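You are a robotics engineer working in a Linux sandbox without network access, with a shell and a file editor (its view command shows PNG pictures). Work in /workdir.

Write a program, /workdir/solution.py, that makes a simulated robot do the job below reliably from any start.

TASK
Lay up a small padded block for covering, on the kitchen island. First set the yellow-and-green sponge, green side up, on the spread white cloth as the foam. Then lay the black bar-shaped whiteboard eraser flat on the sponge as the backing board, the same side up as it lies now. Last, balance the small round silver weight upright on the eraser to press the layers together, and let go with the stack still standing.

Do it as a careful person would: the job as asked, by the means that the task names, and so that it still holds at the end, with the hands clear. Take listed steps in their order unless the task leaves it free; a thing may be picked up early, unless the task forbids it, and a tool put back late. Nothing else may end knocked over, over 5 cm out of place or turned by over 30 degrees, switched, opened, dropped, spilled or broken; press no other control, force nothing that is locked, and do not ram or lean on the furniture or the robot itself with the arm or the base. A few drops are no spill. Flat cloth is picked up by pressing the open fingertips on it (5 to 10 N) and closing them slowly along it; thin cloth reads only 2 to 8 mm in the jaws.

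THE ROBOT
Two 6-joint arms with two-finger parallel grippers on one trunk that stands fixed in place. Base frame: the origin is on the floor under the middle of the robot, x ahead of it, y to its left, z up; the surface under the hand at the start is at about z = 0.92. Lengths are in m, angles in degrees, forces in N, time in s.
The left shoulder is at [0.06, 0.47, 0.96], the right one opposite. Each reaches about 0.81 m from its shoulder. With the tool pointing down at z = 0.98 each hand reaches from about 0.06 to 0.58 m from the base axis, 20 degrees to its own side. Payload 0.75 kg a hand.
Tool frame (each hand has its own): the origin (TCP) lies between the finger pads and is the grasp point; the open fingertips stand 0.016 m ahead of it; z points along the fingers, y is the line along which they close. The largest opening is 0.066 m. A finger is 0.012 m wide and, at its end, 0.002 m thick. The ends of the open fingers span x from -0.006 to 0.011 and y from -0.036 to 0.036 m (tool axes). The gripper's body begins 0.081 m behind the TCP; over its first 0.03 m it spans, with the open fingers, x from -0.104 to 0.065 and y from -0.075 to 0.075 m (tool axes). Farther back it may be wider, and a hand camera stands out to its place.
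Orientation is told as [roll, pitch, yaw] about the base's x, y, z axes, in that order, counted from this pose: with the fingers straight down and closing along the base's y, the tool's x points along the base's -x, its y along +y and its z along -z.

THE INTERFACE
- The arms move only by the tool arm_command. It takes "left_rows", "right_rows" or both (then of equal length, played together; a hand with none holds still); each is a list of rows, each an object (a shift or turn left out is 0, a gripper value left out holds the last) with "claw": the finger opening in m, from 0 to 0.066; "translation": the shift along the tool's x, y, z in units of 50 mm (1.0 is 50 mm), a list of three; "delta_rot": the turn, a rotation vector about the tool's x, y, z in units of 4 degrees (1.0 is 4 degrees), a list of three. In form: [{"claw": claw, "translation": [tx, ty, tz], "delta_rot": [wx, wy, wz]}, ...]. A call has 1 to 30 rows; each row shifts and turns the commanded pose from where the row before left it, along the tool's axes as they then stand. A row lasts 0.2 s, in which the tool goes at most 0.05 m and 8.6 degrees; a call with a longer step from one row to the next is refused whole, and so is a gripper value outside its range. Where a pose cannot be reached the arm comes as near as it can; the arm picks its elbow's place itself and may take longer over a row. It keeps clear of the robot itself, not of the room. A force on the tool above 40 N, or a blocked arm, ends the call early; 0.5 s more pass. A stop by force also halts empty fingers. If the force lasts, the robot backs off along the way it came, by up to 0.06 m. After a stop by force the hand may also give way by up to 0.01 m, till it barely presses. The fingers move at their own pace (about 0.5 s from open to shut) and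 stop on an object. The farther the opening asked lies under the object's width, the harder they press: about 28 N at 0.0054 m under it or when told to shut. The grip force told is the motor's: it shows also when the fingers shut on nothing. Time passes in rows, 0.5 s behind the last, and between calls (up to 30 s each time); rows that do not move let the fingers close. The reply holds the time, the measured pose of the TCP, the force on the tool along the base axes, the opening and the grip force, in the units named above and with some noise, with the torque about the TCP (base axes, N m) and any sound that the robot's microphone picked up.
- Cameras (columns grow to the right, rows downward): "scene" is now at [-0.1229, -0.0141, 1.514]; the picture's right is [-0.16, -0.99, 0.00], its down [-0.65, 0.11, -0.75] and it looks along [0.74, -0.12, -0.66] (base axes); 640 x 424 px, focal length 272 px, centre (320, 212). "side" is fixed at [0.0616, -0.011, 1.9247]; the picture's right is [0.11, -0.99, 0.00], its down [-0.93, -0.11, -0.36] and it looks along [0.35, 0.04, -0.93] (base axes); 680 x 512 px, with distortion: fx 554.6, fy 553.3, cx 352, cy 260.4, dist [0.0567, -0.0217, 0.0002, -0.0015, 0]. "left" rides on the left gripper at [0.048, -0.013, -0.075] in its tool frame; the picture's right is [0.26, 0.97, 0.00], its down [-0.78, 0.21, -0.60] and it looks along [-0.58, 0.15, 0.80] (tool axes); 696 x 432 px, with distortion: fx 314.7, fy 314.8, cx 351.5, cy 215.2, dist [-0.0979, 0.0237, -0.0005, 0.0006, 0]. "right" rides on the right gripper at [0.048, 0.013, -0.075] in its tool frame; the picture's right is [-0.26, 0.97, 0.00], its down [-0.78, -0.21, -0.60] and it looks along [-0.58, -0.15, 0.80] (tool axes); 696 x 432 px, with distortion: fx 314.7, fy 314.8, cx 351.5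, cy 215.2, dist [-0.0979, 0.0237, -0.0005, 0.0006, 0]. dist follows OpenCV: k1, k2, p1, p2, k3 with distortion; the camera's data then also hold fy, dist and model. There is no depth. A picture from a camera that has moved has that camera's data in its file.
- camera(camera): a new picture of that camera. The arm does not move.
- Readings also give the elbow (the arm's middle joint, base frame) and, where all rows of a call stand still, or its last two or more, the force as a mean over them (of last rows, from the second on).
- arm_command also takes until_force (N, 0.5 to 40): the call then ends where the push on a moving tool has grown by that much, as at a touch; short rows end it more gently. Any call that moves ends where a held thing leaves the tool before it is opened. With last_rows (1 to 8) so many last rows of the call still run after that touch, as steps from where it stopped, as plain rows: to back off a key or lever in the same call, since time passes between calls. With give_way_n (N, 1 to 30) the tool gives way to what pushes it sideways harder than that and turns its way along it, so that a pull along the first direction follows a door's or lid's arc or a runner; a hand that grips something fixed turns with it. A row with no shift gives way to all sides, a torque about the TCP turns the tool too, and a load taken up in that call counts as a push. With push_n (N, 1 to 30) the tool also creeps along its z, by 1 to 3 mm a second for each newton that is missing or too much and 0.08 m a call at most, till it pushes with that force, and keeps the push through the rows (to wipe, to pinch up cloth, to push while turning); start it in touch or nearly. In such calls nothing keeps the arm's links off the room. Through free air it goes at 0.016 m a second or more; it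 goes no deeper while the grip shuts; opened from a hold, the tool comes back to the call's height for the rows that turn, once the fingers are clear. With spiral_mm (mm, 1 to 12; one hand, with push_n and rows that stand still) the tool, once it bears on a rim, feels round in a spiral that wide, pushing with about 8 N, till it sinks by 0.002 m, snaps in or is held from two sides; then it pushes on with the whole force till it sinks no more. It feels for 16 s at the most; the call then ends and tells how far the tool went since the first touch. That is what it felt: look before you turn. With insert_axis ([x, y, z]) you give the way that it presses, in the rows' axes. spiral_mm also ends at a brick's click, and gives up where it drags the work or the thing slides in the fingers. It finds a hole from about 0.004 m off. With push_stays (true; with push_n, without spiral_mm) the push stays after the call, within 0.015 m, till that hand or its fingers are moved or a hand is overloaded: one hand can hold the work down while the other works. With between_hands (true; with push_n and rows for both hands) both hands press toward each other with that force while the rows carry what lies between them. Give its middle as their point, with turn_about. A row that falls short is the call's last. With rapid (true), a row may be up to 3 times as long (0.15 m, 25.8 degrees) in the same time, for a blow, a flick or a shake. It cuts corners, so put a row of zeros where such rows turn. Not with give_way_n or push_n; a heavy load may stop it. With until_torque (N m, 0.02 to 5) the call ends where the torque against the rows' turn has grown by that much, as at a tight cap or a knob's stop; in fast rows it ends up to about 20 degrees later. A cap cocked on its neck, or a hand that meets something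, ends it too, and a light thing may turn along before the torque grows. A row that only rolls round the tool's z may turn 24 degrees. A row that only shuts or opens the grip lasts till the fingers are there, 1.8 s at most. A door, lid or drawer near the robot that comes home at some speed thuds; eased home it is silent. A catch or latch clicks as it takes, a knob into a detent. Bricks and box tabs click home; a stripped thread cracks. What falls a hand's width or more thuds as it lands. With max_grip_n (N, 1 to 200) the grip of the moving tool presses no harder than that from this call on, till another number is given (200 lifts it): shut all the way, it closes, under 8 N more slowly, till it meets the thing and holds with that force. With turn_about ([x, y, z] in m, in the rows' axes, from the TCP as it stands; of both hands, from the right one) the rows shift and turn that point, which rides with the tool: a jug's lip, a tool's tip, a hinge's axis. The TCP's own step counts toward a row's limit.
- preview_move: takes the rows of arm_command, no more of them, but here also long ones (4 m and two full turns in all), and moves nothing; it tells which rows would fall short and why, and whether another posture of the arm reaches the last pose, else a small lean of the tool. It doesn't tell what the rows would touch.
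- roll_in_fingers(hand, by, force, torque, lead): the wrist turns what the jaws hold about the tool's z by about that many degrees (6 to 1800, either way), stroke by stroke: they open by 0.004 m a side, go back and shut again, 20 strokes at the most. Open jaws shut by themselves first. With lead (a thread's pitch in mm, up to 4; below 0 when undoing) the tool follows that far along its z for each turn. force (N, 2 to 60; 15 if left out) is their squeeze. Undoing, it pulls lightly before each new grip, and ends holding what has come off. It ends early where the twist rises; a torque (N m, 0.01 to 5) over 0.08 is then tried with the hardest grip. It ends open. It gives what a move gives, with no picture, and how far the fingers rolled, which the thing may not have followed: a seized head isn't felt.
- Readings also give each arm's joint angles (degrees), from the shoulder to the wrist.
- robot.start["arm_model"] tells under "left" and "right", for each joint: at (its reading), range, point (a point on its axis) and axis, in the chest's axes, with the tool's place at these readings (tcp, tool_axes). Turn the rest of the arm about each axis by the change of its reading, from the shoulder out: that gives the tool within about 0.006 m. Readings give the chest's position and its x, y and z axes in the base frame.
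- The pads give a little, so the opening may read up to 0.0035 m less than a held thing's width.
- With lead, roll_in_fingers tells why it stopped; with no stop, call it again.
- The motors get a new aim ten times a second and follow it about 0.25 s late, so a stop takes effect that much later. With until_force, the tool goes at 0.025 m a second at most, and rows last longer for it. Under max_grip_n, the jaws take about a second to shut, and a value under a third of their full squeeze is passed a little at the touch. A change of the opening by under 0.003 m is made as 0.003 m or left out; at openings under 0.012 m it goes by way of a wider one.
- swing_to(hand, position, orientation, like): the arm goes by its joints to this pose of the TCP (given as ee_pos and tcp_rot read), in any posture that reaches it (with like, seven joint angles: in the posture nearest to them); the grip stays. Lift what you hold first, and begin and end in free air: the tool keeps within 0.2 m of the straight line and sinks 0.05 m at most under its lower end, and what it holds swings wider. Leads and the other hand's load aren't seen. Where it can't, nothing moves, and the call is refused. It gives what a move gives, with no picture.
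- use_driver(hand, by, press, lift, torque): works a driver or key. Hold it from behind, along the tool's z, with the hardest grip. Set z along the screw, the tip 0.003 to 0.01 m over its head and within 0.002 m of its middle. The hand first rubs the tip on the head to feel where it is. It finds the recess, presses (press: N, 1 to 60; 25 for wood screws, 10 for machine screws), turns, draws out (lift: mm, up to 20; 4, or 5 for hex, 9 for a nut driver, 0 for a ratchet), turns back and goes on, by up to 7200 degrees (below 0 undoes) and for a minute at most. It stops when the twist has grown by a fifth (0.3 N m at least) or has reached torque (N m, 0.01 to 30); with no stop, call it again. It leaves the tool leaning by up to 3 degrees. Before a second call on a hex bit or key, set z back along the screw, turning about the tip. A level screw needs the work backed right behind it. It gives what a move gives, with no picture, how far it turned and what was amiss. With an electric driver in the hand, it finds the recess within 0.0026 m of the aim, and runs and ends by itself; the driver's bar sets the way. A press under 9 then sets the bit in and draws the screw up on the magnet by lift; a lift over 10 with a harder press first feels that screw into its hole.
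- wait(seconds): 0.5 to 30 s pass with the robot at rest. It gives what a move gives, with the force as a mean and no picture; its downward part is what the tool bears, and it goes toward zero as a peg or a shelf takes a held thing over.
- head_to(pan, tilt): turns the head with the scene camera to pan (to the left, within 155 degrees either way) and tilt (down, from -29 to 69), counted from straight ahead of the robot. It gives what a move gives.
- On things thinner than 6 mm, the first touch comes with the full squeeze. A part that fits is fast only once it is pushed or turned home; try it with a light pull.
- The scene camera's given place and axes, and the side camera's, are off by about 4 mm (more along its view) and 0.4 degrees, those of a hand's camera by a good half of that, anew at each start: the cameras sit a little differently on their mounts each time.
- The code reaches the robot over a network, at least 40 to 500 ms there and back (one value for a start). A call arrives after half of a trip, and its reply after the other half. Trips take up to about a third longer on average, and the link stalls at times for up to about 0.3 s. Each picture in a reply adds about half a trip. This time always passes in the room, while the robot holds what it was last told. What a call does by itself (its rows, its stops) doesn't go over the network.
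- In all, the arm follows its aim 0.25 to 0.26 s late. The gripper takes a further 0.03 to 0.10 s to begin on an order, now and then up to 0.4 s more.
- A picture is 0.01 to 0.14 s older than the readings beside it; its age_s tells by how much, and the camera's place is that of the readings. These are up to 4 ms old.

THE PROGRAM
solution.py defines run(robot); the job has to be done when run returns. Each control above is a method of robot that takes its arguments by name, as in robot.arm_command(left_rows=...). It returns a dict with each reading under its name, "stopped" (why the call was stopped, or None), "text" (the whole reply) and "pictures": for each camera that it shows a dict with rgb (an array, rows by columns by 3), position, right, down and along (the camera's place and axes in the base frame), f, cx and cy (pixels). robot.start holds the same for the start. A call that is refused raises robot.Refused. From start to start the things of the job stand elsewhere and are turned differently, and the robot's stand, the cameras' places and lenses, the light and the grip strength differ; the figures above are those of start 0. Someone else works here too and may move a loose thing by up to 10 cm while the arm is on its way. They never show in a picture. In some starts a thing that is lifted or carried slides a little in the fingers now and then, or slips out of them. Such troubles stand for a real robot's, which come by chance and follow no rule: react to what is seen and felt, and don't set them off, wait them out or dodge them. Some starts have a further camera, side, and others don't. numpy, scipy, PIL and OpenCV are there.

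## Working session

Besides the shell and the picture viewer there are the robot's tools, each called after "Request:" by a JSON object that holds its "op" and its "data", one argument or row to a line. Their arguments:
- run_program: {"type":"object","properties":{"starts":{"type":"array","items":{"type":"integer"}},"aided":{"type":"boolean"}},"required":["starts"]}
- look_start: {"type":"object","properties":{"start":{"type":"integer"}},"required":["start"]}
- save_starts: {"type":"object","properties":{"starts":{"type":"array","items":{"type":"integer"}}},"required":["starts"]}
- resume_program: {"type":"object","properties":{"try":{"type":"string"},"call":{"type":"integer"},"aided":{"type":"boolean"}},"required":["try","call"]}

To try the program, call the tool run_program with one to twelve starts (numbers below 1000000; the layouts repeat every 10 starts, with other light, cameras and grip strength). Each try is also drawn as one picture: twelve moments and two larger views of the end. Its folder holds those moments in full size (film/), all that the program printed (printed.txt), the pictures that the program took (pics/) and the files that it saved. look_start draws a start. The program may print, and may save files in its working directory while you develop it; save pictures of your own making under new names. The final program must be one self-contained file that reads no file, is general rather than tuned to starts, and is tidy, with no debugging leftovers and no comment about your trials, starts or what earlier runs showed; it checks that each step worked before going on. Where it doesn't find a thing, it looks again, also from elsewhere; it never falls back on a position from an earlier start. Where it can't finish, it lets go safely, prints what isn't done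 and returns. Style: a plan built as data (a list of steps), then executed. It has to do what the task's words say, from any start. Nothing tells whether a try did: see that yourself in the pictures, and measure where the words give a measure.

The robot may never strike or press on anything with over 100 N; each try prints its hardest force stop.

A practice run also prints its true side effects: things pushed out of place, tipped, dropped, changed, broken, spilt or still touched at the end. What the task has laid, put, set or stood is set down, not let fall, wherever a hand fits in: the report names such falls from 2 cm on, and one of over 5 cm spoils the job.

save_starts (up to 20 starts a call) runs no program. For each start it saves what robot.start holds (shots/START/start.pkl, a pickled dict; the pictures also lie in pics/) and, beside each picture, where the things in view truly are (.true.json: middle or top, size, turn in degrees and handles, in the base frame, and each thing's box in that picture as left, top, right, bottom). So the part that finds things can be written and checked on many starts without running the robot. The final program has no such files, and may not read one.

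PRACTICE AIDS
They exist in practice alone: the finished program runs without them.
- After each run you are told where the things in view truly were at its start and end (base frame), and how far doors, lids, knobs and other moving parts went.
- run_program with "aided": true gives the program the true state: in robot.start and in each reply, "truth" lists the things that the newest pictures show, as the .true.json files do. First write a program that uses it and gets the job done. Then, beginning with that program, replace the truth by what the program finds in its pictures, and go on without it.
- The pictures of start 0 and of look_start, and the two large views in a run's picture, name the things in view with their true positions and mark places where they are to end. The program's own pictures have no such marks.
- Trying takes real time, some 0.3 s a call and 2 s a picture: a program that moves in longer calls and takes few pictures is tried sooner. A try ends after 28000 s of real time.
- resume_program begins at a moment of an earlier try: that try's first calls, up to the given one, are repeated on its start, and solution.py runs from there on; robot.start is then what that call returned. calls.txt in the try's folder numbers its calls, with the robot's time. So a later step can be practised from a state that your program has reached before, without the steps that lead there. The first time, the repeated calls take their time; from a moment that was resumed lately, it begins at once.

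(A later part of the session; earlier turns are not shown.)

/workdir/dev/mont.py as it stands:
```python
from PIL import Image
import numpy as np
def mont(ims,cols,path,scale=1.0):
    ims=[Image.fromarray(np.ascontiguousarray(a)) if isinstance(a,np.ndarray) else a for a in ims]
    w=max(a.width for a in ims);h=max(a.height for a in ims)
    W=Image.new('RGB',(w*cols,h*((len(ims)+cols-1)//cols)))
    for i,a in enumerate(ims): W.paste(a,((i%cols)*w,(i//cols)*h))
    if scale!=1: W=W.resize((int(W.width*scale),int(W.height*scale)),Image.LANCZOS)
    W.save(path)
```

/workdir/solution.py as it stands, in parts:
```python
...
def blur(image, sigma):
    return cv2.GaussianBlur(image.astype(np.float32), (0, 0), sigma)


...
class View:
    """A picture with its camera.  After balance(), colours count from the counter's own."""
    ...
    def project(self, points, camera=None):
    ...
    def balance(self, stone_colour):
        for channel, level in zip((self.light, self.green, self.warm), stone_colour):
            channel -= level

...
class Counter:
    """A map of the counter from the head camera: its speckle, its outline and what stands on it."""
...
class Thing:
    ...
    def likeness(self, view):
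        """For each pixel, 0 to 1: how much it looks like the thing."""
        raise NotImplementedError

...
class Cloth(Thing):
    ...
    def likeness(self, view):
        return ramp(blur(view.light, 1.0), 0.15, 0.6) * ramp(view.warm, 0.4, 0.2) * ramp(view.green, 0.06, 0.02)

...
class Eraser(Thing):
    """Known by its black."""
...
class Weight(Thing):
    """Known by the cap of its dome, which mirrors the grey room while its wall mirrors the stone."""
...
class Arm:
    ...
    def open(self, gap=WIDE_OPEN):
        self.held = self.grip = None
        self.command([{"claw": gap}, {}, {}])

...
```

View /workdir/pics/m0.png

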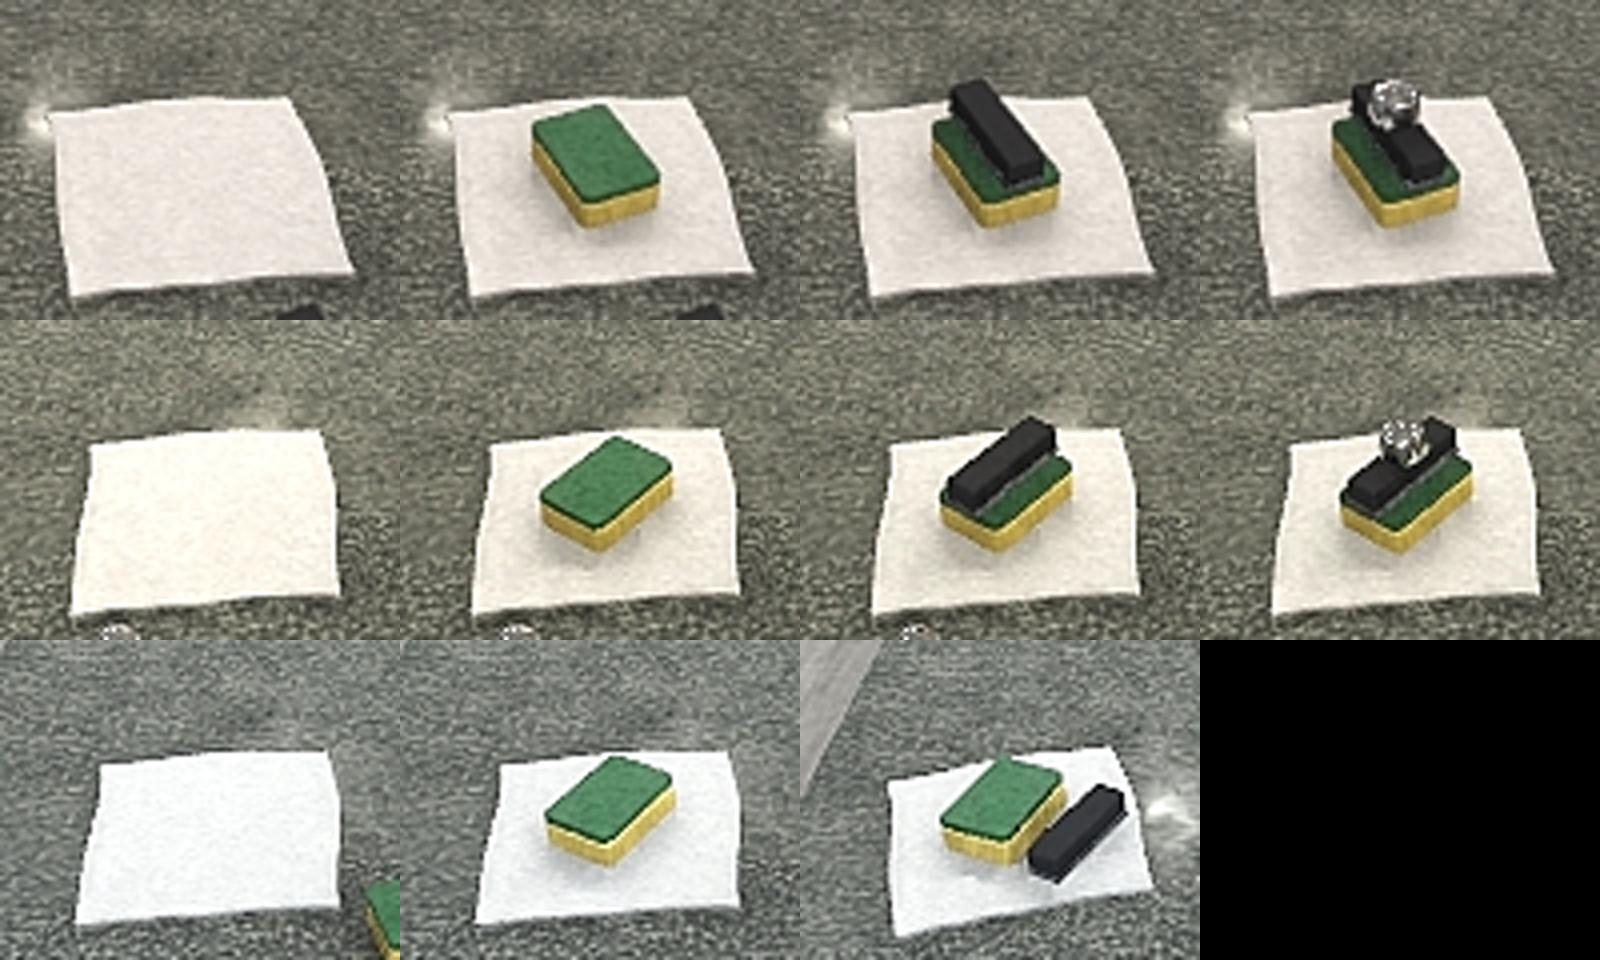

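```bash
cd /workdir; cp -r dev/p*.py dev/devtail.py dev/old/; grep -h -A1 -E "held (sponge|eraser)" runs/020_start[57]/dev.txt | grep held | cut -c1-140; grep -h "found sponge" runs/020_start[57]/dev.txt | cut -c1-100 | tail -22
cat > dev/z2.py <<'E'
import sys,glob,pickle,cv2,numpy as np; sys.path.insert(0,'/workdir/dev'); sys.path.insert(0,'/workdir')
from mont import mont
import solution as S
ims=[]
for r in ['020_start7','020_start5']:
    log=pickle.load(open(f'runs/{r}/log.pkl','rb'))
    heads=[e for e in log if e['side']=='head']
    C=S.Counter(S.View(heads[0]['pic']))
    for e in heads[-2:]:
        v=S.View(e['pic']); v.balance(C.colour); c=e['truth']['dish cloth']['centre']
        u=v.project(np.array(c)+[0,0,.03]).astype(int)
        k=np.ones((4,4),np.uint8); L=S.blur(v.light,0.5)
        mot=cv2.morphologyEx(L,cv2.MORPH_CLOSE,k)-cv2.morphologyEx(L,cv2.MORPH_OPEN,k)
        chans=[e['pic']['rgb']/255.,(v.light+1.2)/2.4,S.Weight().likeness(v),mot,S.Eraser().likeness(v)]
        for ch in chans:
            a=ch[u[1]-40:u[1]+40,u[0]-50:u[0]+50]; a=(np.clip(a,0,1)*255).astype(np.uint8)
            if a.ndim==2: a=np.dstack([a]*3)
            ims.append(cv2.resize(a,None,fx=3,fy=3,interpolation=cv2.INTER_NEAREST))
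mont(ims,5,'/workdir/pics/m0.png',1)
E
python dev/z2.py
```

```text
   held sponge (0.32, 0.33, 0.55) None
   held sponge (0.32, 0.36, 0.56) None
   held sponge (0.3, 0.35, 0.56) None
   held sponge (1.0, 0.59, 0.56) None
   held eraser (0.98, 0.99, 0.95) (array([ 1. , -0.1,  1.8]), array([ 0.1,  0.2, -0.1]))
   held eraser (0.98, 0.99, 0.95) (array([ 0.9, -0.1,  1.9]), array([ 0.2,  0.3, -0. ]))
   held eraser (0.96, 0.98, 0.95) (array([ 0.7, -0. ,  2. ]), array([ 0.2,  0.2, -0. ]))
   held eraser (0.98, 0.98, 0.94) (array([ 1. , -0. ,  2.2]), array([ 0.2,  0.3, -0. ]))
   held eraser (0.9, 0.98, 0.91) (array([-1.8,  0.1, -0.6]), array([-0., -0.,  0.]))
   held eraser (0.93, 0.98, 0.93) (array([-1.5,  0.4, -1.3]), array([-0.3,  0.5,  0.1]))
   held eraser (0.95, 0.99, 0.93) (array([-1.5,  0.4, -1.3]), array([-0.3,  0.6,  0.2]))
   held eraser (0.93, 0.96, 0.93) (array([-1.1,  0.4, -1.7]), array([-0.2,  0.1,  0.2]))
   held sponge (0.96, 0.82, 0.7) (array([-0.2,  0.1,  0.7]), array([-0.4,  2.8, -1. ]))
   held sponge (1.0, 0.86, 0.7) (array([-0.6,  0.1,  1. ]), array([-0.4,  2.8, -1. ]))
   held sponge (1.0, 0.87, 0.7) (array([-0.6,  0.1,  1. ]), array([-0.4,  2.7, -1. ]))
   held sponge (1.0, 0.94, 0.7) (array([-0.3, -0. ,  3.9]), array([ 0.2, -0.1, -0.8]))
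   held eraser (0.91, 0.99, 0.92) (array([-0.1, -0.5,  0.5]), array([ 0.2,  0.9, -0.2]))
   held eraser (0.91, 0.99, 0.92) (array([ 0.3, -0.5,  0.5]), array([0.3, 0.2, 0.2]))
   held eraser (0.91, 0.98, 0.93) (array([ 0.7, -0.4,  0.5]), array([0.3, 0.3, 0.1]))
   held eraser (0.93, 0.97, 0.92) (array([ 0.8, -0.5,  0.1]), array([ 0.1, -0.2,  0.1]))
   found sponge (1.0, 0.99, 1.0) (array([ 488.2, -101.5,  920. ]), 104.9) vs truth [2.2 0.5] scores 
   found sponge (1.0, 0.99, 1.0) (array([ 485.7, -102.1,  919.5]), -75.5) vs truth [-0.3 -0.1] score
   found sponge (1.0, 0.85, 0.93) (array([ 485.4, -102.1,  919.8]), -75.8) vs truth [-0.6 -0.1] scor
   found sponge (0.48, 0.48, 0.99) None vs truth None scores [0.49]
   found sponge (0.64, 0.61, 0.92) (array([524.7, 116.5, 925.2]), -35.9) vs truth [-2.3 -0.5] scores
   found sponge (1.0, 0.92, 0.94) (array([527.2, 117.2, 924.7]), -36.0) vs truth [0.2 0.2] scores No
   found sponge (0.97, 0.96, 1.0) (array([529.3, 117. , 924.7]), -31.7) vs truth [2.3 0. ] scores No
   found sponge (0.83, 1.0, 0.13) (array([526.6, 116.4, 924.7]), -35.5) vs truth [-0.4 -0.6] scores 
   found sponge (0.94, 1.0, 0.11) (array([526.1, 117. , 924.6]), -35.3) vs truth [-0.9 -0. ] scores 
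   found sponge (0.77, 0.94, 0.12) (array([527.5, 119.4, 924.6]), -36.3) vs truth [0.5 2.4] scores N
   found sponge (0.81, 0.94, 0.14) (array([526.8, 119.4, 924.6]), -36.8) vs truth [-0.2  2.4] scores
   found sponge (1.0, 0.99, 1.0) (array([ 505.3, -299.9,  920. ]), 19.3) vs truth [9.3 6.1] scores [
   found sponge (0.99, 1.0, 1.0) (array([ 502. , -297.5,  920. ]), 18.7) vs truth [6.  8.5] scores N
   found sponge (0.98, 1.0, 1.0) (array([ 501.9, -297.4,  920. ]), 18.5) vs truth [5.9 8.6] scores N
   found sponge (0.98, 0.95, 0.99) (array([ 501.7, -297.7,  920.1]), 18.1) vs truth [5.7 8.3] scores
   found sponge (1.0, 0.94, 0.98) (array([533. , -74.9, 925.6]), 23.4) vs truth [6.  8.1] scores Non
   found sponge (0.98, 1.0, 1.0) (array([533.9, -74.1, 925. ]), 23.1) vs truth [6.9 8.9] scores None
   found sponge (1.0, 0.99, 1.0) (array([536.1, -75.1, 924.9]), 22.8) vs truth [9.1 7.9] scores None
   found sponge (0.78, 1.0, 0.06) (array([534.3, -75. , 925. ]), 23.1) vs truth [7.3 8. ] scores Non
   found sponge (0.94, 1.0, 0.12) (array([534.5, -75. , 924.7]), 22.9) vs truth [7.5 8. ] scores Non
   found sponge (0.91, 1.0, 0.13) (array([537.4, -76.4, 924.7]), 24.0) vs truth [10.4  6.6] scores N
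   found sponge (0.91, 0.97, 0.13) (array([537.6, -76.4, 924.7]), 23.6) vs truth [9.6 6.6] scores No
```

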